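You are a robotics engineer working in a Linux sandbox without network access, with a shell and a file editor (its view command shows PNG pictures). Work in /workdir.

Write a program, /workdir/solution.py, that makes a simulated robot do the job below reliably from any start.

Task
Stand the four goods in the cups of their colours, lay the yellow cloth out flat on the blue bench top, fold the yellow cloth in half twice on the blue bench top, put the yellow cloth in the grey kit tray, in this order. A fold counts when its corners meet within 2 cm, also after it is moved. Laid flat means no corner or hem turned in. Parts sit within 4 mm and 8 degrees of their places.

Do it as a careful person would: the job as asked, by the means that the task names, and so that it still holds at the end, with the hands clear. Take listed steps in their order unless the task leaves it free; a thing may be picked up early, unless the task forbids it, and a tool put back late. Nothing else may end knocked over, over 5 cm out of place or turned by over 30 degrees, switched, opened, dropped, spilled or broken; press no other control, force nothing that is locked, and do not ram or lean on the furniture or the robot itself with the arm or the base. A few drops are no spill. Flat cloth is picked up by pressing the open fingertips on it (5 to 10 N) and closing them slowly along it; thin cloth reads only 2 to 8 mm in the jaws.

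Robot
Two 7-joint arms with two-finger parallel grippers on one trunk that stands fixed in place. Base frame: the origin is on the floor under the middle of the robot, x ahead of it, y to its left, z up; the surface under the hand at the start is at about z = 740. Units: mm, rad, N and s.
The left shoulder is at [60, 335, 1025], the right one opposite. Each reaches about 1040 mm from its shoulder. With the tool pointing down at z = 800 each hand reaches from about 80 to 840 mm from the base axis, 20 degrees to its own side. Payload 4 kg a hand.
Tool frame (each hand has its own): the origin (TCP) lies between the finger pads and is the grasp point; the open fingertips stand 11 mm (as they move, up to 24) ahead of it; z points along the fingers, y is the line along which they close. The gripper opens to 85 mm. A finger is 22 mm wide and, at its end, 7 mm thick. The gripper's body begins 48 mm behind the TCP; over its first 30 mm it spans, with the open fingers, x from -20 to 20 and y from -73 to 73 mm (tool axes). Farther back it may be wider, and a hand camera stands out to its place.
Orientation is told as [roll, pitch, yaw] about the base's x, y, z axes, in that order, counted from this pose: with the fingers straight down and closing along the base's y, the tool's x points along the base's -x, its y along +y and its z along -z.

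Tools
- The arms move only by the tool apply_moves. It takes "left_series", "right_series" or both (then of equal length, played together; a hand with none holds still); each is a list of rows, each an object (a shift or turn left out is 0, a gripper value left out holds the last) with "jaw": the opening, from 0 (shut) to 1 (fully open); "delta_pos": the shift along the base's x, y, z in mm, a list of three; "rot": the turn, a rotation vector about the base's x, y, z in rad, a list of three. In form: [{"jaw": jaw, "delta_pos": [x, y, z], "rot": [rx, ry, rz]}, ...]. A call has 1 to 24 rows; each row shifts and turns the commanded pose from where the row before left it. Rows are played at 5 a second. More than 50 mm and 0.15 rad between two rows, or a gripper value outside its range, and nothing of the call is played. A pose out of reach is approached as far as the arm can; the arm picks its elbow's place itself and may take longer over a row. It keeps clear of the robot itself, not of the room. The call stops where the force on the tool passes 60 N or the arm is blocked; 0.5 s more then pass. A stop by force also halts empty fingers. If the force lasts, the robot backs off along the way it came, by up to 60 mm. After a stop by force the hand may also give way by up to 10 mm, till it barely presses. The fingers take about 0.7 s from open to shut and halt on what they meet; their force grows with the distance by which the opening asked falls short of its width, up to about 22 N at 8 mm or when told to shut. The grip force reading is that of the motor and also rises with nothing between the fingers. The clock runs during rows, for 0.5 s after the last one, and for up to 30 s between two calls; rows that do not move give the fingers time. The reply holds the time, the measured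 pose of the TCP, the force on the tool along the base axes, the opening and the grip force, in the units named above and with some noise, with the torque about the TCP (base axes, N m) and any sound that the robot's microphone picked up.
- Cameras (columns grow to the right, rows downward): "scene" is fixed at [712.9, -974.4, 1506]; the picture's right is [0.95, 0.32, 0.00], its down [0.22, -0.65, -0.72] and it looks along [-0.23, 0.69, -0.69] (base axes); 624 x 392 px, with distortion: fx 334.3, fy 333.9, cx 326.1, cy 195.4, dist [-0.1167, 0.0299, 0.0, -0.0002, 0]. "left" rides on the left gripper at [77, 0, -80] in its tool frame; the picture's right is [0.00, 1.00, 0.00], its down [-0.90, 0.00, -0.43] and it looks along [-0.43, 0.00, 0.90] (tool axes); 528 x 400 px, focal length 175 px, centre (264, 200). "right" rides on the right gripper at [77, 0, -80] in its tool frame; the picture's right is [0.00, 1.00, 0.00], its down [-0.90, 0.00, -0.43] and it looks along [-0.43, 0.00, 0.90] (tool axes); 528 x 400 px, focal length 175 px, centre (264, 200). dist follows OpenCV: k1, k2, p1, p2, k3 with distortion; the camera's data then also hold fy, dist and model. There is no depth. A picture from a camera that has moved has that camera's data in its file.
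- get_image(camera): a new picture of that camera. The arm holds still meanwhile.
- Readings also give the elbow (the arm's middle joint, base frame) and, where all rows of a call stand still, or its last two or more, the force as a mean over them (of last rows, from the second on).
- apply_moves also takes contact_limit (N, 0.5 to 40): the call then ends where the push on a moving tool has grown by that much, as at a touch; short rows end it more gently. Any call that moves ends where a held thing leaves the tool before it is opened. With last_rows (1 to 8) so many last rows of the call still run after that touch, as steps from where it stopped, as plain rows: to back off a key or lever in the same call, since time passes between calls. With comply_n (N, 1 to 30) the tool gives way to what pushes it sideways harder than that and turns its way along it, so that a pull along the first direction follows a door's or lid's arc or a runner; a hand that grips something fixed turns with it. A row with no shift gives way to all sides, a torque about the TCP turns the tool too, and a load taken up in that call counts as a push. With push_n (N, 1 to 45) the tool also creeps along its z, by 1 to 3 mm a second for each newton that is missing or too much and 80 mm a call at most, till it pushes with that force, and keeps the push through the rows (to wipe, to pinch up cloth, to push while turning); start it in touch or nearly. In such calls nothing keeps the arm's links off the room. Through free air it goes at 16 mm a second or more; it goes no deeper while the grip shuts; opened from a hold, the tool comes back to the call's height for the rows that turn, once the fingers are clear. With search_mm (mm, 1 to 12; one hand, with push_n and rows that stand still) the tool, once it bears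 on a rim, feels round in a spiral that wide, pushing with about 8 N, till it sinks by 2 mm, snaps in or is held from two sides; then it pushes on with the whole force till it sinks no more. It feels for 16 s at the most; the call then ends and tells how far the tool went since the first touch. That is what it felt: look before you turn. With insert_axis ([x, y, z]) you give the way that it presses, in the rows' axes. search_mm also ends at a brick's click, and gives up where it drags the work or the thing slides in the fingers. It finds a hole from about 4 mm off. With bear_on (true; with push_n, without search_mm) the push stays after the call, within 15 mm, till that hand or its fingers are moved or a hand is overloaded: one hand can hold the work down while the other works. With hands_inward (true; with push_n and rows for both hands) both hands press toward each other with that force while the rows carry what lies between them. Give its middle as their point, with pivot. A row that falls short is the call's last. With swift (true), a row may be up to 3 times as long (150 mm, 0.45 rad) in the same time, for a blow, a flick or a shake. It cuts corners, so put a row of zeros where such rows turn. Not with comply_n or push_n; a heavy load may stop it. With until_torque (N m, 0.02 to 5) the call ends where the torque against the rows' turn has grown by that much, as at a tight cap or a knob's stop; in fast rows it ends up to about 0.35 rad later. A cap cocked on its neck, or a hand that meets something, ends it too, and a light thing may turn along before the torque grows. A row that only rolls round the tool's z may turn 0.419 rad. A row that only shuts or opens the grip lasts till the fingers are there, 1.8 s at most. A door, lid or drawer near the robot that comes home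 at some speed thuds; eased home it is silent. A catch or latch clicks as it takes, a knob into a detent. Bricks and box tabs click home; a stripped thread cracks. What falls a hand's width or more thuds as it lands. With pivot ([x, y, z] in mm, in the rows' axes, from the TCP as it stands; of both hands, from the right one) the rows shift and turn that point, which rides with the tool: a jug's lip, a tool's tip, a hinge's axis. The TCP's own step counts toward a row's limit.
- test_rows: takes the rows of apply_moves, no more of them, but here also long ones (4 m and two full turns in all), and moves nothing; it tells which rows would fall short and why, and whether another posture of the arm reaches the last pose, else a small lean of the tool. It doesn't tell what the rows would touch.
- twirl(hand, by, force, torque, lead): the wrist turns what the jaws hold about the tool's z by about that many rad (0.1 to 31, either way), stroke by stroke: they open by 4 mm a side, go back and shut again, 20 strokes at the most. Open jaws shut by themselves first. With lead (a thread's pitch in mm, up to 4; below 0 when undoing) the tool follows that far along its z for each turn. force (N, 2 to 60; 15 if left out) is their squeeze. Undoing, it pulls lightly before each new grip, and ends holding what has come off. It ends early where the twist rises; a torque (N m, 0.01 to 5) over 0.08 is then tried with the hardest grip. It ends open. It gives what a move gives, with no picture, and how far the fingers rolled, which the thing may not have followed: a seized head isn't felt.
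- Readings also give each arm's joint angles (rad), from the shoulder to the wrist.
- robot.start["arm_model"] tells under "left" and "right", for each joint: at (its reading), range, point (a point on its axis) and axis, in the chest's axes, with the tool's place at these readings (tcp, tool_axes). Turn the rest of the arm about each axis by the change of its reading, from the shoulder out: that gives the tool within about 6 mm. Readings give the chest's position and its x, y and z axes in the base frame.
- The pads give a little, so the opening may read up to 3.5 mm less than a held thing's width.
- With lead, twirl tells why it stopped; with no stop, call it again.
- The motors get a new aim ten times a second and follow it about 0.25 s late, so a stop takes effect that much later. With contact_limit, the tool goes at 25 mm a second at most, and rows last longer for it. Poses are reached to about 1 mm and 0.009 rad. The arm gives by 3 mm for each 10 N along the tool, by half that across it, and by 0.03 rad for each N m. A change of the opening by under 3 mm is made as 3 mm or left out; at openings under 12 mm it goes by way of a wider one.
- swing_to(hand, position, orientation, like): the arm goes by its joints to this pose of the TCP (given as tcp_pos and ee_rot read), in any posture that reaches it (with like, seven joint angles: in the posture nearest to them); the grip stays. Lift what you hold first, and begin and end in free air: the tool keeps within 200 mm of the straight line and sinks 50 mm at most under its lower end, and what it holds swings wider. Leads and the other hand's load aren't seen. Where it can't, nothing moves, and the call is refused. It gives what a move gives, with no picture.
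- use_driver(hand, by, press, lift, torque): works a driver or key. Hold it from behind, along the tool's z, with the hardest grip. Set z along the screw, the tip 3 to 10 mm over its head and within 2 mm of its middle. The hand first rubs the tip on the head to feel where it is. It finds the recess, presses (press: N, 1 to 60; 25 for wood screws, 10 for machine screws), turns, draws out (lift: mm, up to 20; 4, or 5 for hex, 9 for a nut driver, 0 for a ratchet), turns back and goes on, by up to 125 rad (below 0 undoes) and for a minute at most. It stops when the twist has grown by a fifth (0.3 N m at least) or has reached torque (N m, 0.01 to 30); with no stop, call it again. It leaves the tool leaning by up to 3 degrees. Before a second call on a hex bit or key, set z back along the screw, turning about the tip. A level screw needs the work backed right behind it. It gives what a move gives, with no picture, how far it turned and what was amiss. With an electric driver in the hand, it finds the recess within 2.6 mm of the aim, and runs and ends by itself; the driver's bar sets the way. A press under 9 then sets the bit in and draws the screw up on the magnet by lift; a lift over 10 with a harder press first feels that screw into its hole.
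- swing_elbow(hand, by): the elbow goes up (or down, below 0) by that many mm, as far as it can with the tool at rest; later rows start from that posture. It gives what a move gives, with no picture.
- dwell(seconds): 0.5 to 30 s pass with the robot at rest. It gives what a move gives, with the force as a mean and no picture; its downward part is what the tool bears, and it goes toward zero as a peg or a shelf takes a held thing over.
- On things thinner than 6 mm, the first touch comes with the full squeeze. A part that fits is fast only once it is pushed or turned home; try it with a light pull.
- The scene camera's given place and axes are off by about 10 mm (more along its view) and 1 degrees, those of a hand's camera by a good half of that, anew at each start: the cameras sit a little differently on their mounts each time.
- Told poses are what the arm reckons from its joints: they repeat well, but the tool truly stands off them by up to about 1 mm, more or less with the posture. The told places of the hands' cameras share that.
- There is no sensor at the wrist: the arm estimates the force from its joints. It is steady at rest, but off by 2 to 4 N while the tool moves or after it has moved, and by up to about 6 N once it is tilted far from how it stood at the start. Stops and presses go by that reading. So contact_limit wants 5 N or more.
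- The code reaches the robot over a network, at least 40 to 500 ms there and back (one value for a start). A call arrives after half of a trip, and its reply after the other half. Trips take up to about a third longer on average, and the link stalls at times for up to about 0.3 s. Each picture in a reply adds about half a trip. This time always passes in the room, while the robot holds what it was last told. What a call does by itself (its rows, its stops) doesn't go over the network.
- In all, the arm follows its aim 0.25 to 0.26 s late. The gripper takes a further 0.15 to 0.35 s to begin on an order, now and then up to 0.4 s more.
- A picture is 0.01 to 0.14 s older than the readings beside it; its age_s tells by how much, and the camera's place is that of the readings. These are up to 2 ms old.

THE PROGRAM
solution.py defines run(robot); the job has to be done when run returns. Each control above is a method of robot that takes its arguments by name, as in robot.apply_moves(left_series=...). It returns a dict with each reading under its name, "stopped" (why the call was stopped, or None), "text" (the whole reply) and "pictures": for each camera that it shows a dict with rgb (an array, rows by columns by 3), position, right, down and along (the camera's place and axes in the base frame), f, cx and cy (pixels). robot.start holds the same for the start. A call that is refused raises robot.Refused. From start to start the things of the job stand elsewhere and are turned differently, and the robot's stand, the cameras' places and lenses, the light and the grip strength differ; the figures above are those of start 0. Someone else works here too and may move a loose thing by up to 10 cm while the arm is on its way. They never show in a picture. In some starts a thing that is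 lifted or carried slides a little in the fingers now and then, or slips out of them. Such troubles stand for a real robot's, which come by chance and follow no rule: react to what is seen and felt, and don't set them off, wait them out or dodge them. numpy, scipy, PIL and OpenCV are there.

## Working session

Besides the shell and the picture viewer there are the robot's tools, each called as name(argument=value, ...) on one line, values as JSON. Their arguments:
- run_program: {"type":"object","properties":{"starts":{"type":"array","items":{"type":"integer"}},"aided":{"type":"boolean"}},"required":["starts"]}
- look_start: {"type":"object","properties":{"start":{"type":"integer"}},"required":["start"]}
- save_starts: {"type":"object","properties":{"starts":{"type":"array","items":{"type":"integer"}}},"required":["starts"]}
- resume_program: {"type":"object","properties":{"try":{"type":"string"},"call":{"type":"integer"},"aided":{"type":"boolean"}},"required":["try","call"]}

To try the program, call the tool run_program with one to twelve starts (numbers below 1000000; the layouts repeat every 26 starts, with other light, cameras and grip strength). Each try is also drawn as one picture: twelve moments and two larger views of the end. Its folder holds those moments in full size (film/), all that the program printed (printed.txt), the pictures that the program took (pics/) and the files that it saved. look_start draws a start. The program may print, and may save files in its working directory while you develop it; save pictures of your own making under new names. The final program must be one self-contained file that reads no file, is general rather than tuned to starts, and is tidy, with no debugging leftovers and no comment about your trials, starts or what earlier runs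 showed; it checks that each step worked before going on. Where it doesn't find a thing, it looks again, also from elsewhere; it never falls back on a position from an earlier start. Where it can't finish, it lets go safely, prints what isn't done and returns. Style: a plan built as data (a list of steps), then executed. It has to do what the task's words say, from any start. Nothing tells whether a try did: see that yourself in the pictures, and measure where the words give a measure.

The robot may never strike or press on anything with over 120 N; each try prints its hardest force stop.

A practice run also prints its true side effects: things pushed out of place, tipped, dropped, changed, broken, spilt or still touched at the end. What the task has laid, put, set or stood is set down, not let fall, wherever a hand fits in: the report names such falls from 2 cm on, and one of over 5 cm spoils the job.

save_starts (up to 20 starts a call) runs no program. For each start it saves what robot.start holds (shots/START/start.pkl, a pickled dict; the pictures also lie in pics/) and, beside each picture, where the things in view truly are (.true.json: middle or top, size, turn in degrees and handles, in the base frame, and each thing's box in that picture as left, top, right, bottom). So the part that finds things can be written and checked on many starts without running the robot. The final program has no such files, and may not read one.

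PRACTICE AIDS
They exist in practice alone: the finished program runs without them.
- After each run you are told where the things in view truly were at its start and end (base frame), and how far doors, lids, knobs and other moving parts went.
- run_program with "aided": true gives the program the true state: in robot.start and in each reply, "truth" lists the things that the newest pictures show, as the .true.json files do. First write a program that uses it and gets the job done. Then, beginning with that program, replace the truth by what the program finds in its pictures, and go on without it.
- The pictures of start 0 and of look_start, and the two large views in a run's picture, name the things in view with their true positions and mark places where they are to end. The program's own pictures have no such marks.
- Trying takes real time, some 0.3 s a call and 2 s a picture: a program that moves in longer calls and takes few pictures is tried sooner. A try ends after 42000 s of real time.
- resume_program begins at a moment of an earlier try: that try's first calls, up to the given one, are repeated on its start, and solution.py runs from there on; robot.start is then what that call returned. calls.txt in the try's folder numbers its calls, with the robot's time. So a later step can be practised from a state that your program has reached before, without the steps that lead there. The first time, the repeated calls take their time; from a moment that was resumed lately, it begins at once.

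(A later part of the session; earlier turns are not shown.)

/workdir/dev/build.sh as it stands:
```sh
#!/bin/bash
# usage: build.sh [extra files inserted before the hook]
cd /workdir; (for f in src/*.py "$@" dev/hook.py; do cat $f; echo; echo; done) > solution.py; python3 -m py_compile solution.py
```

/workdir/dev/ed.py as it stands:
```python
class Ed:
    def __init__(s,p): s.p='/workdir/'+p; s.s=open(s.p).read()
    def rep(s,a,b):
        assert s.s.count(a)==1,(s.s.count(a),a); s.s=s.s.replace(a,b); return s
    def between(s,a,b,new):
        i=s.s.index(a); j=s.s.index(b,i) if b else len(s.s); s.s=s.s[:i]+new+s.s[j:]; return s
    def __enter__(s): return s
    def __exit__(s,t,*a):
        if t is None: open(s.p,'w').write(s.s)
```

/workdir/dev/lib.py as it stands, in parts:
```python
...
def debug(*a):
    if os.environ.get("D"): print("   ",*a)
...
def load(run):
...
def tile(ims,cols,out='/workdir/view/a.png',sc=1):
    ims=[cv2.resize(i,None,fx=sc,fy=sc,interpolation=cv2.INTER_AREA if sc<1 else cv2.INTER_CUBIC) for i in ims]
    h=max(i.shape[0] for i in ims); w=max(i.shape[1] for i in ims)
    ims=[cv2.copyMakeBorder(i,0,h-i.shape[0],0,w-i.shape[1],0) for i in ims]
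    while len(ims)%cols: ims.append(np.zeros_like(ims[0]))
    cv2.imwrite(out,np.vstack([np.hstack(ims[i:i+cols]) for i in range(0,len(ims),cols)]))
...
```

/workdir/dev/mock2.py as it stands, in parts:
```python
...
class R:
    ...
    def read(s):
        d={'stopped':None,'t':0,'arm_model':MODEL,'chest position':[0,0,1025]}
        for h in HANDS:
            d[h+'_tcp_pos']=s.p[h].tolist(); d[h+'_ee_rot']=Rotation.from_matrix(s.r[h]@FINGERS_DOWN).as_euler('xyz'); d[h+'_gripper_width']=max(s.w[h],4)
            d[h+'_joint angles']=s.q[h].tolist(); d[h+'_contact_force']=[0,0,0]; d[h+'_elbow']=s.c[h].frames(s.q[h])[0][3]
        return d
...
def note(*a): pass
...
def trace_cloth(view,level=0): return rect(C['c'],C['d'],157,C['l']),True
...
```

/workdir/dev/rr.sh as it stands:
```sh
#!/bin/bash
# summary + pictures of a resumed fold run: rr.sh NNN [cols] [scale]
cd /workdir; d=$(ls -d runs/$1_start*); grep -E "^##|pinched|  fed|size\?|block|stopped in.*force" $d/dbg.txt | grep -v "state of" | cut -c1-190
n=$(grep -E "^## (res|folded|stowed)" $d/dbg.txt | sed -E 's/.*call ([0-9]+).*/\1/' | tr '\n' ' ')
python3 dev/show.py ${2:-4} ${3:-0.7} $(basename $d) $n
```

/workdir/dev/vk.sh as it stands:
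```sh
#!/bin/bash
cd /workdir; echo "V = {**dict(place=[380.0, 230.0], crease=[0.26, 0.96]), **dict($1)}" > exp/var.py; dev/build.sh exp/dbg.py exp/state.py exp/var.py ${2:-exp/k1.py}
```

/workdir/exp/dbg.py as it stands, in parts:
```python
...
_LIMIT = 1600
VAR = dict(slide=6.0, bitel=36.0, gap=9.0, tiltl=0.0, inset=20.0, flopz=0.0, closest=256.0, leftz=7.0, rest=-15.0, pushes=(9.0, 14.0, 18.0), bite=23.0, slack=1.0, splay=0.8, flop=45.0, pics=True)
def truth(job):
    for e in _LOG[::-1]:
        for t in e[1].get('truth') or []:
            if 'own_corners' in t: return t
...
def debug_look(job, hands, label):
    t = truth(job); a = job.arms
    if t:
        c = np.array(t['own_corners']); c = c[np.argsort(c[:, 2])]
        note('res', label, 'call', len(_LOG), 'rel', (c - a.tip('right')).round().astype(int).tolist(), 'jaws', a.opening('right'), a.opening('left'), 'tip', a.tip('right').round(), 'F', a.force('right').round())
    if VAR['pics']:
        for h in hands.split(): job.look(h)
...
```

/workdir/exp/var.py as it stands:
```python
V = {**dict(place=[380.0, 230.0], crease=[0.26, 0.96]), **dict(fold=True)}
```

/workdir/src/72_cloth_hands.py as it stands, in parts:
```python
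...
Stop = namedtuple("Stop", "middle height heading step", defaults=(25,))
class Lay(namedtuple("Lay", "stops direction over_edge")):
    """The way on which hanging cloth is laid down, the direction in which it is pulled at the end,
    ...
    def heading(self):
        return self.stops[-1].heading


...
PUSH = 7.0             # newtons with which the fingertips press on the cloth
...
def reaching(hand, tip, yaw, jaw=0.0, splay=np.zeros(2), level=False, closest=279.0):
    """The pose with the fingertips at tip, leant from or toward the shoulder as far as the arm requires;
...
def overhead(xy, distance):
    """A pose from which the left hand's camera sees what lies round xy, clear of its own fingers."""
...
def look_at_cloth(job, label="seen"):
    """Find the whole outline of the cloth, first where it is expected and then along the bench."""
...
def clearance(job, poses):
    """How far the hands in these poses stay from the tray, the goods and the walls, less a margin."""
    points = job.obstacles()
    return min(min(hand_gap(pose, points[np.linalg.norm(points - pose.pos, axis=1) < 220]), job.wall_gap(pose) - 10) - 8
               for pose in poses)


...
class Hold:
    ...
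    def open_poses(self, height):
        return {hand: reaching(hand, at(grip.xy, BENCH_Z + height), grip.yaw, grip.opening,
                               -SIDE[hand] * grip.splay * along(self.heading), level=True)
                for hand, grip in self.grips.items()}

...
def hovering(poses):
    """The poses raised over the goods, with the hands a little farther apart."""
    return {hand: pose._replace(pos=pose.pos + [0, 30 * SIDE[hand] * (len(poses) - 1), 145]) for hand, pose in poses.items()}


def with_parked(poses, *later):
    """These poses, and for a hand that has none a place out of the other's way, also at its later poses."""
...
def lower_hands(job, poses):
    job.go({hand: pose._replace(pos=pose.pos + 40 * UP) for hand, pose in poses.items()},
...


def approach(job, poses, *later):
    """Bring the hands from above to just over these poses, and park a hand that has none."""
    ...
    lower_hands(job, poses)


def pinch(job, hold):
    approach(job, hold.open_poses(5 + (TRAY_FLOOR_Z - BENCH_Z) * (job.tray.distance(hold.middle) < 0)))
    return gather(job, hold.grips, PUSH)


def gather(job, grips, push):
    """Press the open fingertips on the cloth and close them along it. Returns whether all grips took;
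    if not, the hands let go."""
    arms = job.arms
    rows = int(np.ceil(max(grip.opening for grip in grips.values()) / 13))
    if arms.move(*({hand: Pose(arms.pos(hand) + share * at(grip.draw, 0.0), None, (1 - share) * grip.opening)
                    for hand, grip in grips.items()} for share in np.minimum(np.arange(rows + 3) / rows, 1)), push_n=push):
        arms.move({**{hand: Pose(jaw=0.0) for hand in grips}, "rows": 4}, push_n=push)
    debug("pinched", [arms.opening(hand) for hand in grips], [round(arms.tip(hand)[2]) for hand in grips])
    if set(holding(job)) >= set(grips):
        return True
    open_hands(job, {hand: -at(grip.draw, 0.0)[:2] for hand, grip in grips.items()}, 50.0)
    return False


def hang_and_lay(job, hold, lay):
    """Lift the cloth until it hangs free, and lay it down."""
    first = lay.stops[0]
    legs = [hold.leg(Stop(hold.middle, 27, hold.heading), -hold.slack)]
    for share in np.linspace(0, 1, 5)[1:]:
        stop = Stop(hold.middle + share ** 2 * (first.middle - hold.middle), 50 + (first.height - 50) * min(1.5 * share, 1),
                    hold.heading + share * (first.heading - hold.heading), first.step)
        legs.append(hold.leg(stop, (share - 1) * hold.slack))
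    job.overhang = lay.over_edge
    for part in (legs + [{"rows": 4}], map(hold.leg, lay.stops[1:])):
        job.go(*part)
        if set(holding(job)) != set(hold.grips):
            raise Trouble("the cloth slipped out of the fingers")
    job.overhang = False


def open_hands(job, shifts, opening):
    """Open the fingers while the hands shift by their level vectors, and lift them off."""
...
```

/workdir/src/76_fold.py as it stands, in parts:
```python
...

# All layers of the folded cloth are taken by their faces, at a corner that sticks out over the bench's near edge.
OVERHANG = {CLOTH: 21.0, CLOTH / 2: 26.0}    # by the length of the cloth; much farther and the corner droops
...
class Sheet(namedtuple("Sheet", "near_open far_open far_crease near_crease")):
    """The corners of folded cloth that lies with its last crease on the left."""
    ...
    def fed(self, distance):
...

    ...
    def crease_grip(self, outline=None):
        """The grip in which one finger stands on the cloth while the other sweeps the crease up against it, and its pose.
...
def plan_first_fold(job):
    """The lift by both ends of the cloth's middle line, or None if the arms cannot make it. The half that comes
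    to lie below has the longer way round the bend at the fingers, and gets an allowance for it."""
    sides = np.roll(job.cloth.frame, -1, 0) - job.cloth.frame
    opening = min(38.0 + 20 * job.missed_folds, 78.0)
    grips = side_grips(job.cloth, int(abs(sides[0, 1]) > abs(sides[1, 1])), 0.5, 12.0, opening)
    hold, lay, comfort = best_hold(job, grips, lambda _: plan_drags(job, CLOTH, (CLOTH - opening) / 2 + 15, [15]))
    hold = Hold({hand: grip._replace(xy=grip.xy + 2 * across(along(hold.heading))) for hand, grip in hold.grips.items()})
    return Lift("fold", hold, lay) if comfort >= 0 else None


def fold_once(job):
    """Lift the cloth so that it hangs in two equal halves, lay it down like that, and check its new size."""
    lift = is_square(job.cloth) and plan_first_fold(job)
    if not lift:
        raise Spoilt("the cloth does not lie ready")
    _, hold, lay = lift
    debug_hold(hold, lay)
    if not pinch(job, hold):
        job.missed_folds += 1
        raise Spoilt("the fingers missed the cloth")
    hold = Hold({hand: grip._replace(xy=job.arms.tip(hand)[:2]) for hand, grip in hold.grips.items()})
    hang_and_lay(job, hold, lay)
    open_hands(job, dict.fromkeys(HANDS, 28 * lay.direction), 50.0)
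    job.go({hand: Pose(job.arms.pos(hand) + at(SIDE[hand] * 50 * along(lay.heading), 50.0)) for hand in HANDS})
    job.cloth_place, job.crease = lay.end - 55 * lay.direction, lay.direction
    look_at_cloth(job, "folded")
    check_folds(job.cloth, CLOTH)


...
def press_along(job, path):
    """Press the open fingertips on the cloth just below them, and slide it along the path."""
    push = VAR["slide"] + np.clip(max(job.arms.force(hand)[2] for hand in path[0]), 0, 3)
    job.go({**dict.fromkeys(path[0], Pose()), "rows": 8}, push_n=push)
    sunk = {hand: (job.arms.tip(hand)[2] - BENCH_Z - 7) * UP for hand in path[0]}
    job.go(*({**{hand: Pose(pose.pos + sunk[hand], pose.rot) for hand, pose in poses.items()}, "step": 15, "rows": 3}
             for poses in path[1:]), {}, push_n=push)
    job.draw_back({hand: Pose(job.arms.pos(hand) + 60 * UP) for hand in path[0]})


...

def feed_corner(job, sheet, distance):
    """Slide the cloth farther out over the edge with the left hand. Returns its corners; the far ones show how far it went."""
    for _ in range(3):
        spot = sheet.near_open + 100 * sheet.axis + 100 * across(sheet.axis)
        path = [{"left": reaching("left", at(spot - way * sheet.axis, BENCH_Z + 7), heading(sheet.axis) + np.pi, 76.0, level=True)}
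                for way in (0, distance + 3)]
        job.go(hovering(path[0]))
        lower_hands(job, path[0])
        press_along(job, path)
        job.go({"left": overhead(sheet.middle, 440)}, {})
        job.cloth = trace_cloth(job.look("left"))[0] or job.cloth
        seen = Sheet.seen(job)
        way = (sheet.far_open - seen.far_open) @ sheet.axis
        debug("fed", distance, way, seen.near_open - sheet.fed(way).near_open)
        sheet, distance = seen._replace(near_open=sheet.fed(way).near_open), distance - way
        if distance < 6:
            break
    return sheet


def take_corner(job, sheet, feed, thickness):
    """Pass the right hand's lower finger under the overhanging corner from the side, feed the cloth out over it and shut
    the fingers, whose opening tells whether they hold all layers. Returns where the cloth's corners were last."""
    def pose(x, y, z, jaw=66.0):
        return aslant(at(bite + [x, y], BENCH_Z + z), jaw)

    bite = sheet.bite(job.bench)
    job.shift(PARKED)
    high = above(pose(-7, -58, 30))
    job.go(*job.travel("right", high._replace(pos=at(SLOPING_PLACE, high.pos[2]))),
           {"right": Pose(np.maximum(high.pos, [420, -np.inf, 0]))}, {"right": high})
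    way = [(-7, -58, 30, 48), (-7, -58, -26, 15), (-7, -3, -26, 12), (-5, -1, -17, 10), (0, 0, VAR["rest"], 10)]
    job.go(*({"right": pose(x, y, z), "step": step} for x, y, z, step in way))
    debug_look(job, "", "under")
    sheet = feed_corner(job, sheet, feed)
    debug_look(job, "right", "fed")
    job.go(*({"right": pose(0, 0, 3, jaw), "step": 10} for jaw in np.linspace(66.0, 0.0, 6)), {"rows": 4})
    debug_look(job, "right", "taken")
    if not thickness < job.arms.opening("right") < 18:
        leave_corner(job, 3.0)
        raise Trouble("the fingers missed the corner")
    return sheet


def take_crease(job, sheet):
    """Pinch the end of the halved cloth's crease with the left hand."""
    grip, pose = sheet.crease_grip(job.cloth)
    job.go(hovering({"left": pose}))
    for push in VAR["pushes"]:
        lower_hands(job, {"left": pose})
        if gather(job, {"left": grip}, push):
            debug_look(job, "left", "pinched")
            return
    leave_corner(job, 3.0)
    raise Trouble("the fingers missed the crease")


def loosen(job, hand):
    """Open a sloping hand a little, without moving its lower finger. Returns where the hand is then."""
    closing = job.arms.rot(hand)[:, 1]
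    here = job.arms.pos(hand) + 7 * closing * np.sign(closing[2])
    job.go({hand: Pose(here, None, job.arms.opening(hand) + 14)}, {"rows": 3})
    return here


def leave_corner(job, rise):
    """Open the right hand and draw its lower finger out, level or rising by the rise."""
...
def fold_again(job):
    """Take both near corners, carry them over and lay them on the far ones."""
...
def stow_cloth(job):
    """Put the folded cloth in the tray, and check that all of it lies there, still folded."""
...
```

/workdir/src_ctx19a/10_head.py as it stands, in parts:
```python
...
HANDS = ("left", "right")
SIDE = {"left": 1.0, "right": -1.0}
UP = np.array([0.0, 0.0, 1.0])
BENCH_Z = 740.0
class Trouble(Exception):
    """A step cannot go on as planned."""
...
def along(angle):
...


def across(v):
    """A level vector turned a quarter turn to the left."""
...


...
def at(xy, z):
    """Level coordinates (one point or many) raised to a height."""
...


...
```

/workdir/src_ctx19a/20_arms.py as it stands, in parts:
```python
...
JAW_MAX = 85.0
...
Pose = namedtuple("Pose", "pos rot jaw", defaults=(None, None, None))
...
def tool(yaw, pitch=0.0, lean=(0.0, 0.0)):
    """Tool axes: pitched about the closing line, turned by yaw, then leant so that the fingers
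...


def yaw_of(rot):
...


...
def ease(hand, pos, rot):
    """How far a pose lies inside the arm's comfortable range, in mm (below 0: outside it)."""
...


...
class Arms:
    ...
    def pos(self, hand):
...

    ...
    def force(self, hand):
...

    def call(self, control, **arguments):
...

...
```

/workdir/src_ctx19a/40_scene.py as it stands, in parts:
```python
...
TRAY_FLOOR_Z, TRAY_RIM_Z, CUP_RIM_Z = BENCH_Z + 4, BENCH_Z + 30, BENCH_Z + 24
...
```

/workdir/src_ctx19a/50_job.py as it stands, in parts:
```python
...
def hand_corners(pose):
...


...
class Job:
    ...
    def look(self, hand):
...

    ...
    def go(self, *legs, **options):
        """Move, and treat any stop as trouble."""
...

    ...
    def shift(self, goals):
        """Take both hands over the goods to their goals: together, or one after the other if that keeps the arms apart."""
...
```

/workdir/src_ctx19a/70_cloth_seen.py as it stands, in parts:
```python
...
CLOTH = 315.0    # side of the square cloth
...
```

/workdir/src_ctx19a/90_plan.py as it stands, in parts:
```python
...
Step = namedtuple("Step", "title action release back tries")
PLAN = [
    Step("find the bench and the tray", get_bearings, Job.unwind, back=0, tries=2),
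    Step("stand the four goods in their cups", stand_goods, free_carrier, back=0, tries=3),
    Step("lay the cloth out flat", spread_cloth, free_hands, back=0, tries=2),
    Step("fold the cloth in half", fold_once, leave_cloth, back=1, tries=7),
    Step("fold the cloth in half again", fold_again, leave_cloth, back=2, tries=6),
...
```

```bash
cd /workdir && cp -r src src_ctx21a && python3 - <<'E'
import sys; sys.path.insert(0,'dev')
from ed import Ed
with Ed('src/72_cloth_hands.py') as e:
    e.rep('''def pinch(job, hold):
    approach(job, hold.open_poses(5 + (TRAY_FLOOR_Z - BENCH_Z) * (job.tray.distance(hold.middle) < 0)))
    return gather(job, hold.grips, PUSH)
''','''def pinch(job, hold, push=PUSH):
    approach(job, hold.open_poses(5 + (TRAY_FLOOR_Z - BENCH_Z) * (job.tray.distance(hold.middle) < 0)))
    return gather(job, hold.grips, push)


def push_reading(job, hands, push):
    """What the hands, which touch nothing now, will read when they press with at least this force."""
    return push + float(np.clip(max(job.arms.force(hand)[2] for hand in hands), 0, 3))
''')
    e.rep('''    arms = job.arms
    rows = int(np.ceil(max(grip.opening''','''    arms, push = job.arms, push_reading(job, grips, push)
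    rows = int(np.ceil(max(grip.opening''')
with Ed('src/76_fold.py') as e:
    e.rep('''    push = VAR["slide"] + np.clip(max(job.arms.force(hand)[2] for hand in path[0]), 0, 3)
''','''    push = push_reading(job, path[0], VAR["slide"])
''')
    e.rep('''    opening = min(38.0 + 20 * job.missed_folds, 78.0)
''','')
    e.rep('0.5, 12.0, opening)','0.5, 12.0, 2 * PLEAT)')
    e.rep('(CLOTH - opening) / 2 + 15','CLOTH / 2 - PLEAT + 15')
    e.rep('''# All layers of the folded cloth''','''PLEAT = 19.0    # height of the pleat by which the cloth is lifted for the first fold
# All layers of the folded cloth''')
    e.rep('if not pinch(job, hold):\n        job.missed_folds','if not pinch(job, hold, 9.0 + 4 * job.missed_folds):\n        job.missed_folds')
    e.rep('''    hang_and_lay(job, hold, lay)
    open_hands(job, dict.fromkeys(HANDS, 28 * lay.direction), 50.0)
''','''    hang_and_lay(job, hold, lay)
    leave_crease(job, lay)


def leave_crease(job, lay):
    if VAR["lipz"]:
        tip, rot = job.arms.tip("left"), job.arms.rot("left")
        job.go({"left": reaching("left", at(tip, BENCH_Z + VAR["lipz"]), yaw_of(rot), 0.0, VAR["lip"] * lay.direction)}, {"rows": 2})
    open_hands(job, dict.fromkeys(HANDS, 28 * lay.direction), 50.0)
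''')
    e.between('def feed_corner','def take_corner','''def glance(job, sheet):
    """Trace the cloth again while the right hand stays at its corner."""
    job.go({"left": overhead(sheet.middle, 440)}, {})
    job.cloth = trace_cloth(job.look("left"))[0] or job.cloth


def feed_corner(job, sheet, distance):
    """Slide the cloth farther out over the edge with the left hand. Returns its corners; the far ones show how far it went."""
    for _ in range(3):
        spot = sheet.near_open + 100 * sheet.axis + 100 * across(sheet.axis)
        path = [{"left": reaching("left", at(spot - way * sheet.axis, BENCH_Z + 7), heading(sheet.axis) + np.pi, 76.0, level=True)}
                for way in (0, distance + 3)]
        job.go(hovering(path[0]))
        lower_hands(job, path[0])
        press_along(job, path)
        glance(job, sheet)
        seen = Sheet.seen(job)
        way = (sheet.far_open - seen.far_open) @ sheet.axis
        debug("fed", distance, way, seen.near_open - sheet.fed(way).near_open)
        sheet, distance = seen._replace(near_open=sheet.fed(way).near_open), distance - way
        if distance < 6:
            break
    return sheet


''')
    e.between('def take_crease','def loosen','''def take_crease(job, sheet):
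    """Pinch the end of the halved cloth's crease with the left hand."""
    for push in VAR["pushes"]:
        grip, pose = sheet.crease_grip(job.cloth)
        job.go(hovering({"left": pose}))
        lower_hands(job, {"left": pose})
        if gather(job, {"left": grip}, push):
            debug_look(job, "left", "pinched")
            return
        glance(job, sheet)
    leave_corner(job, 3.0)
    raise Trouble("the fingers missed the crease")


''')
with Ed('exp/dbg.py') as e:
    e.between('VAR = dict(','\ndef truth','VAR = dict(slide=6.0, bitel=20.0, gap=13.0, inset=18.0, flopz=0.0, closest=256.0, leftz=4.0, rest=-15.0, pushes=(7.0, 11.0, 15.0), bite=23.0, slack=1.0, splay=0.7, flop=40.0, lipz=0.0, lip=0.0, pics=True)')
E
grep -n "VAR" dev/lib.py | cut -c1-200
cat > exp/l1.py <<'E'
VAR.update(V)
_EXTRA = dict(cloth_place=np.array([330.0, 0.0]), missed_folds=0, crease=np.array([1.0, 0.0]), load=None, upset=set(), overhang=False)
def low_look(job, xy, yaw, hand, distance=115, pitch=-0.7):
    rot = tool(yaw, pitch)
    cam = at(xy - distance * along(yaw), BENCH_Z)
    pose = Pose(cam - rot @ np.array([77.0, 0, -80]), rot, JAW_MAX)
    pose = pose._replace(pos=pose.pos + UP * (BENCH_Z + 22 - hand_corners(pose)[:, 2].min()))
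    debug('low look', hand, ease(hand, pose.pos, pose.rot), clearance(job, [pose]))
    if ease(hand, pose.pos, pose.rot) > -20 and clearance(job, [pose]) > 0:
        job.shift({**with_parked({hand: pose}), hand: pose._replace(pos=pose.pos + 110 * UP)}); job.go({hand: pose}, {}); job.look(hand)
        note('res low call', len(_LOG) - 1)
def experiment(job):
    mid = (job.arms.tip('left') + job.arms.tip('right'))[:2] / 2
    end = job.arms.tip('left')[:2]
    leave_crease(job, Lay([Stop(mid, 11, np.pi / 2)], along(0.0), True))
    if V.get('low'): low_look(job, end + [0, 12], V['low'], 'left', 100)
    if V['fold']: fold_again(job); stow_cloth(job)
PLAN[:] = [Step('exp', experiment, free_hands, 0, 1)]
E
python3 dev/mkstate.py 079_start122; python3 - <<'E'
import sys; sys.path.insert(0,'/workdir/dev'); from lib import *
for yaw in np.arange(-3.1,3.2,0.3):
    rot = tool(yaw, -0.7); cam = at(np.array([385,158.]) - 100 * along(yaw), BENCH_Z)
    pose = Pose(cam - rot @ np.array([77.0, 0, -80]), rot, JAW_MAX)
    pose = pose._replace(pos=pose.pos + UP * (BENCH_Z + 22 - hand_corners(pose)[:, 2].min()))
    print(round(yaw,1), round(ease('left',pose.pos,pose.rot)), round(ease('right',pose.pos,pose.rot)), end=' | ')
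E
cat exp/state.py | head -1 | grep -o "'bench.*"
```

```text
6:VAR = dict(slide=6.0, bitel=41.0, gap=-7.0, tiltl=0.0, inset=16.0, xin=4.0, bite=19.0, slack=1.0, splay=0.45, flop=25.0, pics=False)
-3.1 115 4 | -2.8 134 -38 | -2.5 160 -52 | -2.2 135 -57 | -1.9 106 -54 | -1.6 56 -43 | -1.3 0 -9 | -1.0 -51 33 | -0.7 -86 81 | -0.4 -92 136 | -0.1 -66 106 | 0.2 -19 63 | 0.5 36 31 | 0.8 93 17 | 1.1 125 16 | 1.4 155 26 | 1.7 142 53 | 2.0 120 95 | 2.3 106 143 | 2.6 100 95 | 2.9 103 44 | 3.2 115 2 | 'bench': [216.37625534782325, 794.7531137049807, -555.6445602845076, 542.9231588306926], 'tray': [415.0, -295.0, 0.0]}]
```

```bash
cd /workdir && sed -i 's/^VAR = dict(.*/VAR = dict(slide=6.0, bitel=20.0, gap=13.0, inset=18.0, flopz=0.0, closest=256.0, leftz=4.0, rest=-15.0, pushes=(7.0, 11.0, 15.0), bite=23.0, slack=1.0, splay=0.7, flop=40.0, lipz=0.0, lip=0.0, pics=False)/' dev/lib.py && dev/vk.sh "fold=False, low=-1.6" exp/l1.py && echo ok
```

```text
ok
```

resume_program(try="079_start122", call=272, aided=true)

```text
start 122: the program ran to its end; ended at 573 s after 8 calls; force stops 0; side effects: none; picture: runs/090_start122/film.png
truly, at the start (base frame, mm): teal spray bottle middle [466.0, 0.0, 794.0], turned 38.0 degrees; orange keyboard brush middle [671.0, -139.0, 779.0], turned 75.0 degrees; red air blower middle [301.0, -126.0, 796.0], turned 85.0 degrees; purple swab tube middle [510.0, -88.0, 786.0], turned -134.0 degrees; yellow cloth middle [399.0, 237.0, 761.0], its own corners [[362.0, 213.0, 741.0], [437.0, 145.0, 741.0], [374.0, 153.0, 741.0], [444.0, 344.0, 743.0]], 22% lying open; blue bench top top [505.0, -5.0, 740.0], turned -90.0 degrees; grey kit tray top [379.0, -295.0, 744.0], turned -90.0 degrees; grey kit tray middle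 [415.0, -295.0, 755.0], turned -90.0 degrees
truly, at the end (base frame, mm): teal spray bottle middle [521.0, -217.0, 798.0], turned 13.0 degrees; orange keyboard brush middle [521.0, -266.0, 783.0], turned 65.0 degrees; red air blower middle [521.0, -320.0, 800.0], turned 59.0 degrees; purple swab tube middle [522.0, -376.0, 790.0], turned 168.0 degrees; yellow cloth middle [320.0, -2.0, 743.0], its own corners [[249.0, -161.0, 741.0], [259.0, 153.0, 741.0], [245.0, 159.0, 746.0], [252.0, -157.0, 751.0]], 50% lying open; blue bench top top [505.0, -5.0, 740.0], turned -90.0 degrees; grey kit tray top [379.0, -295.0, 744.0], turned -90.0 degrees; grey kit tray middle [415.0, -295.0, 755.0], turned -90.0 degrees; red scrap tray middle [485.0, -770.0, 754.0], turned -90.0 degrees
```

```bash
cd /workdir && tail -12 runs/090_start122/dbg.txt | cut -c1-170; n=$(grep -E "^## res low" runs/090_start122/dbg.txt | sed -E 's/.*call ([0-9]+).*/\1/'); ls runs/090_start122/pics; cat dev/show.py | head -20
```

```text
3 t563.0 mv2  l[421, 196, 895] w50.8 F[0, -1, 1] e318 r[421, -195, 894] w50.2 F[-1, 0, -1] e-318 
4 t566.4 mv13  l[294, -1, 1080] w85.1 F[0, 1, 0] e266 r[460, -449, 950] w85.1 F[-2, 1, -2] e-379 
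5 get_image {'camera': 'left'}
## folded call 5 [[249, -161, 741], [259, 153, 741], [245, 159, 746], [252, -157, 751]] [314, 16, 316, 11, 320, 310] open 0.50 top 757.00 err 320/320
    size? 0.50 [-2.22  1.    0.34  6.09] [4.49 5.61 0.54 5.28] 3.72
    low look left 55.31 91.00
6 t570.5 mv14  l[384, 148, 893] w85.1 F[3, -2, 2] e333 r[460, -451, 950] w85.1 F[-2, -1, -1] e-378 
7 t572.1 mv4  l[384, 148, 784] w85.1 F[2, -2, 3] e346 
8 get_image {'camera': 'left'}
## res low call 8
## Done: exp.
wall 18 cpu 1
324_left.json
324_left.png
327_left.json
327_left.png
# usage: show.py run cols scale i1 i2 ...  (call numbers of get_image)
import sys; sys.path.insert(0,'/workdir/dev'); from lib import *
ims=[]
cols,sc=int(sys.argv[1]),float(sys.argv[2])
for a in sys.argv[3:]:
    if '_' in a: L,cams,V=load(a); run=a; continue
    for v in V:
        if v.i==int(a):
            im=bgr(v); cv2.putText(im,f'{run} #{v.i} {v.hand}',(4,14),0,0.5,(255,255,255),1); ims.append(im)
tile(ims,cols,sc=sc)
```

```bash
cd /workdir && cat > dev/t_low.py <<'E'
# usage: t_low.py cols RUN call.. : enlarged middle of low looks
import sys; sys.path.insert(0,'/workdir/dev'); from lib import *
ims=[]
for a in sys.argv[2:]:
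    if '_' in a: L,cams,V=load(a); run=a; continue
    for v in V:
        if v.i==int(a):
            im=cv2.resize(bgr(v)[120:330,124:404],None,fx=2.5,fy=2.5,interpolation=cv2.INTER_CUBIC)
            cv2.putText(im,f'{run} #{v.i}',(4,14),0,0.5,(255,255,255),1); ims.append(im)
tile(ims,int(sys.argv[1]))
E
python3 dev/show.py 2 1.2 090_start122 5 8
```

```text
(no output)
```

View /workdir/view/a.png

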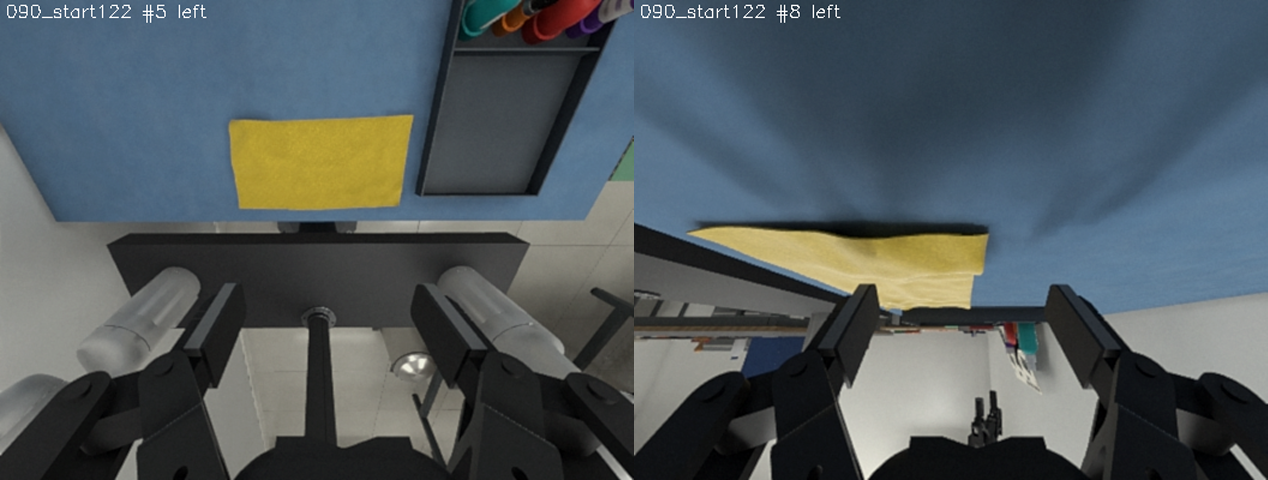

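```bash
cd /workdir && sed -i 's/im=cv2.resize(bgr(v)\[120:330,124:404\],None,fx=2.5,fy=2.5/im=cv2.resize(bgr(v)[170:260,190:320][::-1,::-1].copy(),None,fx=4.5,fy=4.5/' dev/t_low.py && dev/vk.sh "fold=False, low=-1.6, lipz=5.0, lip=0.0" exp/l1.py && echo ok
```

```text
ok
```

resume_program(try="079_start122", call=272, aided=true)

```text
start 122: the program ran to its end; ended at 574 s after 9 calls; force stops 0; side effects: none; picture: runs/091_start122/film.png
truly, at the start (base frame, mm): teal spray bottle middle [466.0, 0.0, 794.0], turned 38.0 degrees; orange keyboard brush middle [671.0, -139.0, 779.0], turned 75.0 degrees; red air blower middle [301.0, -126.0, 796.0], turned 85.0 degrees; purple swab tube middle [510.0, -88.0, 786.0], turned -134.0 degrees; yellow cloth middle [399.0, 237.0, 761.0], its own corners [[362.0, 213.0, 741.0], [437.0, 145.0, 741.0], [374.0, 153.0, 741.0], [444.0, 344.0, 743.0]], 22% lying open; blue bench top top [505.0, -5.0, 740.0], turned -90.0 degrees; grey kit tray top [379.0, -295.0, 744.0], turned -90.0 degrees; grey kit tray middle [415.0, -295.0, 755.0], turned -90.0 degrees
truly, at the end (base frame, mm): teal spray bottle middle [521.0, -217.0, 798.0], turned 13.0 degrees; orange keyboard brush middle [521.0, -266.0, 783.0], turned 65.0 degrees; red air blower middle [521.0, -320.0, 800.0], turned 59.0 degrees; purple swab tube middle [522.0, -376.0, 790.0], turned 168.0 degrees; yellow cloth middle [320.0, -2.0, 743.0], its own corners [[249.0, -160.0, 741.0], [258.0, 153.0, 741.0], [244.0, 159.0, 746.0], [252.0, -157.0, 751.0]], 50% lying open; blue bench top top [505.0, -5.0, 740.0], turned -90.0 degrees; grey kit tray top [379.0, -295.0, 744.0], turned -90.0 degrees; grey kit tray middle [415.0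, -295.0, 755.0], turned -90.0 degrees; red scrap tray middle [485.0, -770.0, 754.0], turned -90.0 degrees
```

```bash
cd /workdir && dev/vk.sh "fold=False, low=-1.6, lipz=8.0, lip=0.5" exp/l1.py && echo ok
```

```text
ok
```

resume_program(try="079_start122", call=272, aided=true)

```text
start 122: the program ran to its end; ended at 574 s after 9 calls; force stops 0; side effects: none; picture: runs/092_start122/film.png
truly, at the start (base frame, mm): teal spray bottle middle [466.0, 0.0, 794.0], turned 38.0 degrees; orange keyboard brush middle [671.0, -139.0, 779.0], turned 75.0 degrees; red air blower middle [301.0, -126.0, 796.0], turned 85.0 degrees; purple swab tube middle [510.0, -88.0, 786.0], turned -134.0 degrees; yellow cloth middle [399.0, 237.0, 761.0], its own corners [[362.0, 213.0, 741.0], [437.0, 145.0, 741.0], [374.0, 153.0, 741.0], [444.0, 344.0, 743.0]], 22% lying open; blue bench top top [505.0, -5.0, 740.0], turned -90.0 degrees; grey kit tray top [379.0, -295.0, 744.0], turned -90.0 degrees; grey kit tray middle [415.0, -295.0, 755.0], turned -90.0 degrees
truly, at the end (base frame, mm): teal spray bottle middle [521.0, -217.0, 798.0], turned 13.0 degrees; orange keyboard brush middle [521.0, -266.0, 783.0], turned 65.0 degrees; red air blower middle [521.0, -320.0, 800.0], turned 59.0 degrees; purple swab tube middle [522.0, -376.0, 790.0], turned 168.0 degrees; yellow cloth middle [320.0, -2.0, 743.0], its own corners [[249.0, -161.0, 741.0], [258.0, 152.0, 741.0], [244.0, 158.0, 746.0], [252.0, -157.0, 751.0]], 50% lying open; blue bench top top [505.0, -5.0, 740.0], turned -90.0 degrees; grey kit tray top [379.0, -295.0, 744.0], turned -90.0 degrees; grey kit tray middle [415.0, -295.0, 755.0], turned -90.0 degrees; red scrap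 tray middle [485.0, -770.0, 754.0], turned -90.0 degrees
```

```bash
cd /workdir; for r in 091 092; do grep -E "^##|size" runs/${r}_start122/dbg.txt | cut -c1-150 | grep -v state; done; python3 dev/t_low.py 2 090_start122 8 091_start122 9 092_start122 9
```

```text
## folded call 6 [[249, -160, 741], [258, 153, 741], [244, 159, 746], [252, -157, 751]] [313, 16, 316, 11, 319, 310] open 0.50 top 755.00 err 319/319
    size? 0.50 [-0.89  0.88 -1.88  6.14] [4.65 6.48 0.42 2.85] 4.22
## res low call 9
## Done: exp.
## folded call 6 [[249, -161, 741], [258, 152, 741], [244, 158, 746], [252, -157, 751]] [313, 16, 315, 11, 319, 309] open 0.50 top 757.00 err 319/319
    size? 0.50 [-1.26  0.63 -0.69  5.56] [4.98 5.51 0.27 4.13] 3.85
## res low call 9
## Done: exp.
```

View /workdir/view/a.png

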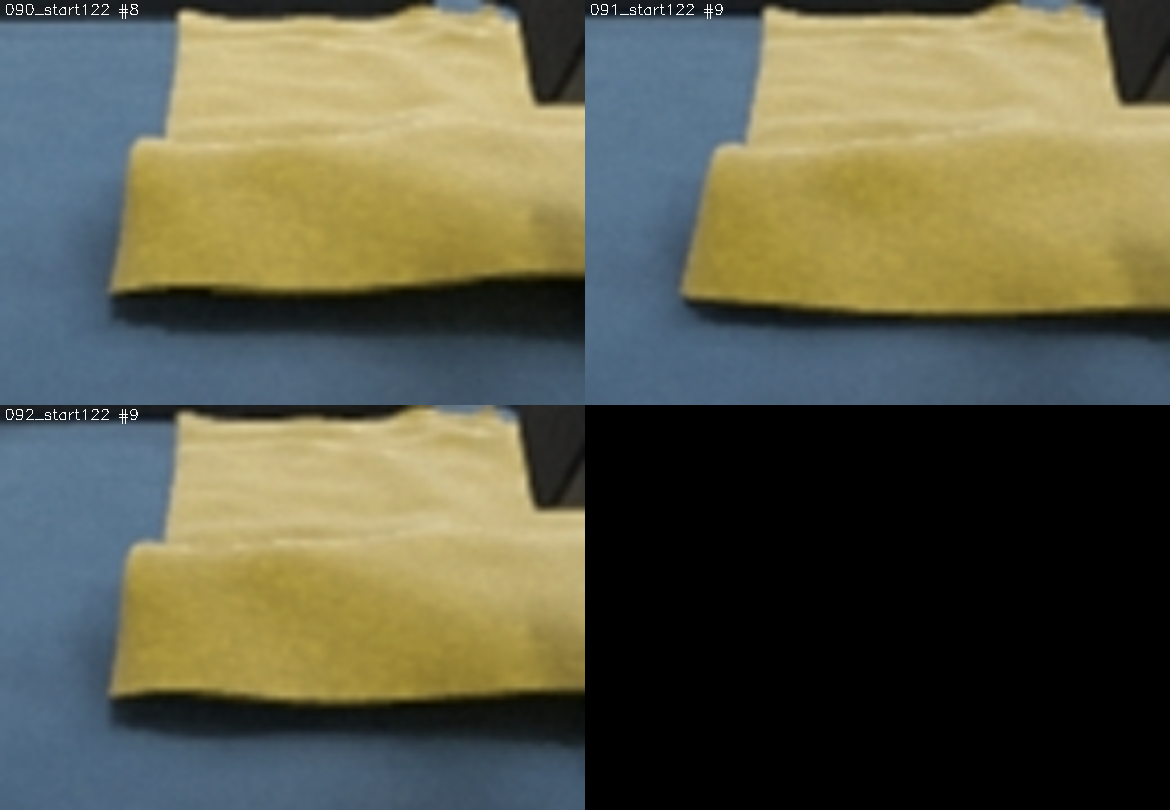

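```bash
cd /workdir && for a in 120:308 121:298 124:269; do s=${a%:*}; n=${a#*:}; echo == $s; grep -B12 -m1 -E "^## Could not fold the cloth in half again: stopped" runs/079_start$s/dbg.txt | grep -E "push_n|pinched|res taken|stopped in" | cut -c1-230; done; echo; for d in runs/079_start*; do echo -n "$(basename $d | cut -c10-): "; grep -E "res (taken|down)" $d/dbg.txt | sed -E 's/.*res (\w+).*jaws ([0-9.]+) ([0-9.]+).*/\1 \3/' | awk '$2<20{printf "%s%s ", substr($1,1,1), $2}'; echo; done
```

```text
== 120
303 t584.2 mv6 {'push_n': 7.0} l[247, 332, 771] w1.6 F[0, 1, 7] e267 
    pinched [1.6] [748]
## res taken call 307 rel [[300, -86, -4], [294, -82, -2], [12, -14, 11], [7, -25, 20]] jaws 2.90 1.60 tip [201. 220. 745.] F [-1.  1.  4.]
308 t602.2 mv15  l[377, 306, 876] w0.0 F[-1, 0, 1] e331 r[347, 172, 867] w2.6 F[-1, -2, -2] e-197 stopped in row 15 (left hand): the held thing left the tool; the commanded pose is now the measured one
## Could not fold the cloth in half again: stopped in row 15 (left hand): the held thing left the tool; the commanded pose is now the measured one.
== 121
292 t603.9 mv6 {'push_n': 7.0} l[345, 230, 769] w1.6 F[-1, 0, 3] e247 
    pinched [1.6] [745]
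## res taken call 295 rel [[298, -80, 0], [297, -84, 2], [-2, -20, 16], [3, -22, 19]] jaws 2.90 1.90 tip [300. 115. 741.] F [0. 2. 3.]
298 t622.0 mv7  l[480, 204, 878] w0.0 F[-1, 0, -2] e304 r[446, 69, 870] w2.6 F[0, 0, 2] e-312 stopped in row 7 (left hand): the held thing left the tool; the commanded pose is now the measured one
## Could not fold the cloth in half again: stopped in row 7 (left hand): the held thing left the tool; the commanded pose is now the measured one.
== 124
    pinched [2.6] [746]
## res taken call 264 rel [[300, -85, -1], [296, -83, 11], [-1, -16, 12], [0, -20, 17]] jaws 2.60 2.60 tip [300. 116. 742.] F [-3. -0.  1.]
269 t525.7 mv13  l[606, 179, 787] w0.0 F[0, 0, 0] e239 r[579, 37, 781] w2.6 F[-1, 0, -1] e-306 stopped in row 11 (left hand): the held thing left the tool; the commanded pose is now the measured one
## Could not fold the cloth in half again: stopped in row 11 (left hand): the held thing left the tool; the commanded pose is now the measured one.

117: 
118: t2.40 d2.00 t2.00 d2.00 
119: 
120: t1.60 t1.60 d1.60 
121: t1.90 t2.60 d2.60 
122: t2.30 d1.70 
123: t2.00 d2.40 
124: t2.60 t2.60 d2.60 
125: t2.40 d2.40 t2.40 d2.40 
126: t1.90 d2.20 
127: 
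140: t1.60 d1.60 t2.10 d2.10 
```

```bash
cd /workdir && python3 - <<'E'
import sys; sys.path.insert(0,'dev')
from ed import Ed
with Ed('src/76_fold.py') as e:
    e.between('    leave_crease(job, lay)\n','    open_hands(job, dict.fromkeys(HANDS, 28','')
s=open('exp/l1.py').read()
s=s[:s.index('def low_look')]+'''def experiment(job):
    open_hands(job, dict.fromkeys(HANDS, 28 * along(0.0)), 50.0)
    job.go({hand: Pose(job.arms.pos(hand) + [0, SIDE[hand] * 50, 50.0]) for hand in HANDS})
    look_at_cloth(job, "folded")
    fold_again(job); stow_cloth(job)
PLAN[:] = [Step('exp', experiment, free_hands, 0, 1)]
'''
open('exp/l2.py','w').write(s)
E
sed -n '/^def fold_once/,/^def slide_path/p' src/76_fold.py; dev/vk.sh "fold=True" exp/l2.py
```

```text
def fold_once(job):
    """Lift the cloth so that it hangs in two equal halves, lay it down like that, and check its new size."""
    lift = is_square(job.cloth) and plan_first_fold(job)
    if not lift:
        raise Spoilt("the cloth does not lie ready")
    _, hold, lay = lift
    debug_hold(hold, lay)
    if not pinch(job, hold, 9.0 + 4 * job.missed_folds):
        job.missed_folds += 1
        raise Spoilt("the fingers missed the cloth")
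    hold = Hold({hand: grip._replace(xy=job.arms.tip(hand)[:2]) for hand, grip in hold.grips.items()})
    hang_and_lay(job, hold, lay)
    open_hands(job, dict.fromkeys(HANDS, 28 * lay.direction), 50.0)
    job.go({hand: Pose(job.arms.pos(hand) + at(SIDE[hand] * 50 * along(lay.heading), 50.0)) for hand in HANDS})
    job.cloth_place, job.crease = lay.end - 55 * lay.direction, lay.direction
    look_at_cloth(job, "folded")
    check_folds(job.cloth, CLOTH)


def slide_path(job, grips, goal, angle):
```

resume_program(try="079_start122", call=272, aided=true)

```text
start 122: the program ran to its end; ended at 817 s after 123 calls; force stops 0; side effects: none; picture: runs/093_start122/film.png
truly, at the start (base frame, mm): teal spray bottle middle [466.0, 0.0, 794.0], turned 38.0 degrees; orange keyboard brush middle [671.0, -139.0, 779.0], turned 75.0 degrees; red air blower middle [301.0, -126.0, 796.0], turned 85.0 degrees; purple swab tube middle [510.0, -88.0, 786.0], turned -134.0 degrees; yellow cloth middle [399.0, 237.0, 761.0], its own corners [[362.0, 213.0, 741.0], [437.0, 145.0, 741.0], [374.0, 153.0, 741.0], [444.0, 344.0, 743.0]], 22% lying open; blue bench top top [505.0, -5.0, 740.0], turned -90.0 degrees; grey kit tray top [379.0, -295.0, 744.0], turned -90.0 degrees; grey kit tray middle [415.0, -295.0, 755.0], turned -90.0 degrees
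truly, at the end (base frame, mm): teal spray bottle middle [521.0, -217.0, 798.0], turned 13.0 degrees; orange keyboard brush middle [521.0, -266.0, 783.0], turned 65.0 degrees; red air blower middle [521.0, -320.0, 800.0], turned 59.0 degrees; purple swab tube middle [522.0, -376.0, 790.0], turned 168.0 degrees; yellow cloth middle [379.0, -288.0, 752.0], its own corners [[304.0, -234.0, 758.0], [296.0, -222.0, 745.0], [295.0, -219.0, 750.0], [304.0, -230.0, 749.0]], 24% lying open; blue bench top top [505.0, -5.0, 740.0], turned -90.0 degrees; grey kit tray top [379.0, -295.0, 744.0], turned -90.0 degrees; grey kit tray middle [415.0, -295.0, 755.0], turned -90.0 degrees; red scrap tray middle [485.0, -770.0, 754.0], turned -90.0 degrees
```

```bash
cd /workdir; dev/rr.sh 093
```

```text
## folded call 5 [[249, -161, 741], [259, 153, 741], [245, 159, 746], [252, -157, 751]] [314, 16, 316, 11, 320, 310] open 0.50 top 757.00 err 320/320
    size? 0.50 [-2.41  0.62 -0.16  5.7 ] [4.86 5.96 0.26 5.6 ] 4.17
## turned call 16 [[620, 52, 741], [331, 166, 741], [320, 157, 746], [618, 56, 751]] [311, 15, 315, 11, 318, 308] open 0.51 top 756.00 err 318/318
    size? 0.50 [-2.55  0.86 -0.38  3.51] [8.41 3.89 0.85 1.4 ] 5.82
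## turned call 26 [[494, 96, 741], [203, 206, 737], [192, 199, 742], [490, 99, 752]] [311, 14, 314, 12, 319, 307] open 0.51 top 756.00 err 319/319
    size? 0.50 [-0.25  0.46 -3.11  8.29] [5.15 4.76 1.31 1.76] 3.78
## res under call 33 rel [[2, -32, -13], [293, -142, -9], [-9, -39, -3], [289, -139, 2]] jaws 66.00 85.10 tip [201. 238. 750.] F [1. 2. 1.]
    fed 14.81 14.30 [2.57 1.07]
## res fed call 40 rel [[-7, -32, -14], [-22, -36, -11], [280, -137, -9], [276, -133, 2]] jaws 66.00 85.10 tip [201. 238. 750.] F [0. 1. 1.]
## res taken call 42 rel [[280, -116, -3], [276, -112, 8], [-6, -13, 9], [-18, -19, 15]] jaws 2.60 85.10 tip [201. 217. 744.] F [-1.  3.  2.]
    pinched [2.0] [748]
## res pinched call 46 rel [[280, -116, -3], [276, -112, 8], [-6, -13, 9], [-18, -19, 15]] jaws 2.60 2.00 tip [201. 217. 744.] F [-2.  2.  2.]
## res down call 54 rel [[10, -26, -13], [6, -22, -3], [1, -15, 10], [-1, -24, 15]] jaws 2.60 1.70 tip [471. 127. 754.] F [-2.  2.  2.]
## res down call 58 rel [[10, -26, -13], [6, -22, -3], [1, -15, 10], [-1, -24, 15]] jaws 2.60 15.50 tip [471. 127. 754.] F [-2.  1.  2.]
## folded call 66 [[481, 101, 741], [474, 107, 757], [470, 97, 749], [477, 105, 751]] [18, 13, 11, 11, 14, 7] open 0.26 top 767.00 err 18/12
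    size? 0.25 [-0.39  0.09  5.13 11.4 ] [1.61 7.07 3.36 3.99] 4.98
    size? 0.25 [-0.39  0.09  5.13 11.4 ] [1.61 7.07 3.36 3.99] 4.98
## turned call 74 [[325, 194, 741], [330, 201, 755], [320, 206, 748], [327, 198, 749]] [16, 13, 11, 9, 15, 7] open 0.26 top 766.00 err 16/13
    size? 0.25 [-2.16  1.67  5.83 12.4 ] [2.85 6.82 2.95 3.08] 6.78
## turned call 88 [[199, 189, 736], [202, 194, 754], [192, 201, 745], [199, 192, 746]] [19, 15, 11, 10, 17, 9] open 0.26 top 764.00 err 19/14
    size? 0.26 [-2.69  0.94 10.47 17.4 ] [0.64 8.82 5.12 4.31] 12.68
## res under call 96 rel [[-2, -49, -2], [-9, -39, 2], [-2, -44, 2], [1, -44, 7]] jaws 66.00 85.10 tip [201. 238. 751.] F [-0.  2.  0.]
    fed 16.81 12.79 [-2.79  0.52]
## res fed call 103 rel [[-14, -43, -7], [-22, -33, -7], [-16, -39, -4], [-14, -38, 5]] jaws 66.00 85.10 tip [201. 238. 751.] F [-1.  2.  1.]
## res taken call 105 rel [[-14, -17, 12], [-14, -17, 13], [-23, -20, 17], [-14, -19, 18]] jaws 4.30 85.10 tip [201. 218. 744.] F [-1.  1.  4.]
## res hanging call 111 rel [[9, 12, 21], [9, 13, 22], [8, 13, 24], [10, 13, 31]] jaws 4.00 85.10 tip [ 473. -403.  996.] F [-1. -0. -2.]
## res down call 114 rel [[-10, 16, 18], [-8, 19, 19], [-9, 17, 19], [-14, 23, 22]] jaws 4.00 85.10 tip [ 321. -251.  755.] F [-1.  0. -1.]
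## stowed call 121 [[304, -234, 758], [296, -222, 745], [295, -219, 750], [304, -230, 749]] [19, 6, 14, 10, 19, 12] open 0.24 top 775.00 err 19/17
    size? 0.25 [-45.04   7.34  17.38  23.73] [ 4.44  1.75 17.65 21.44] 15.10
## Could not exp: the folds are uneven.
## Not done: exp.
```

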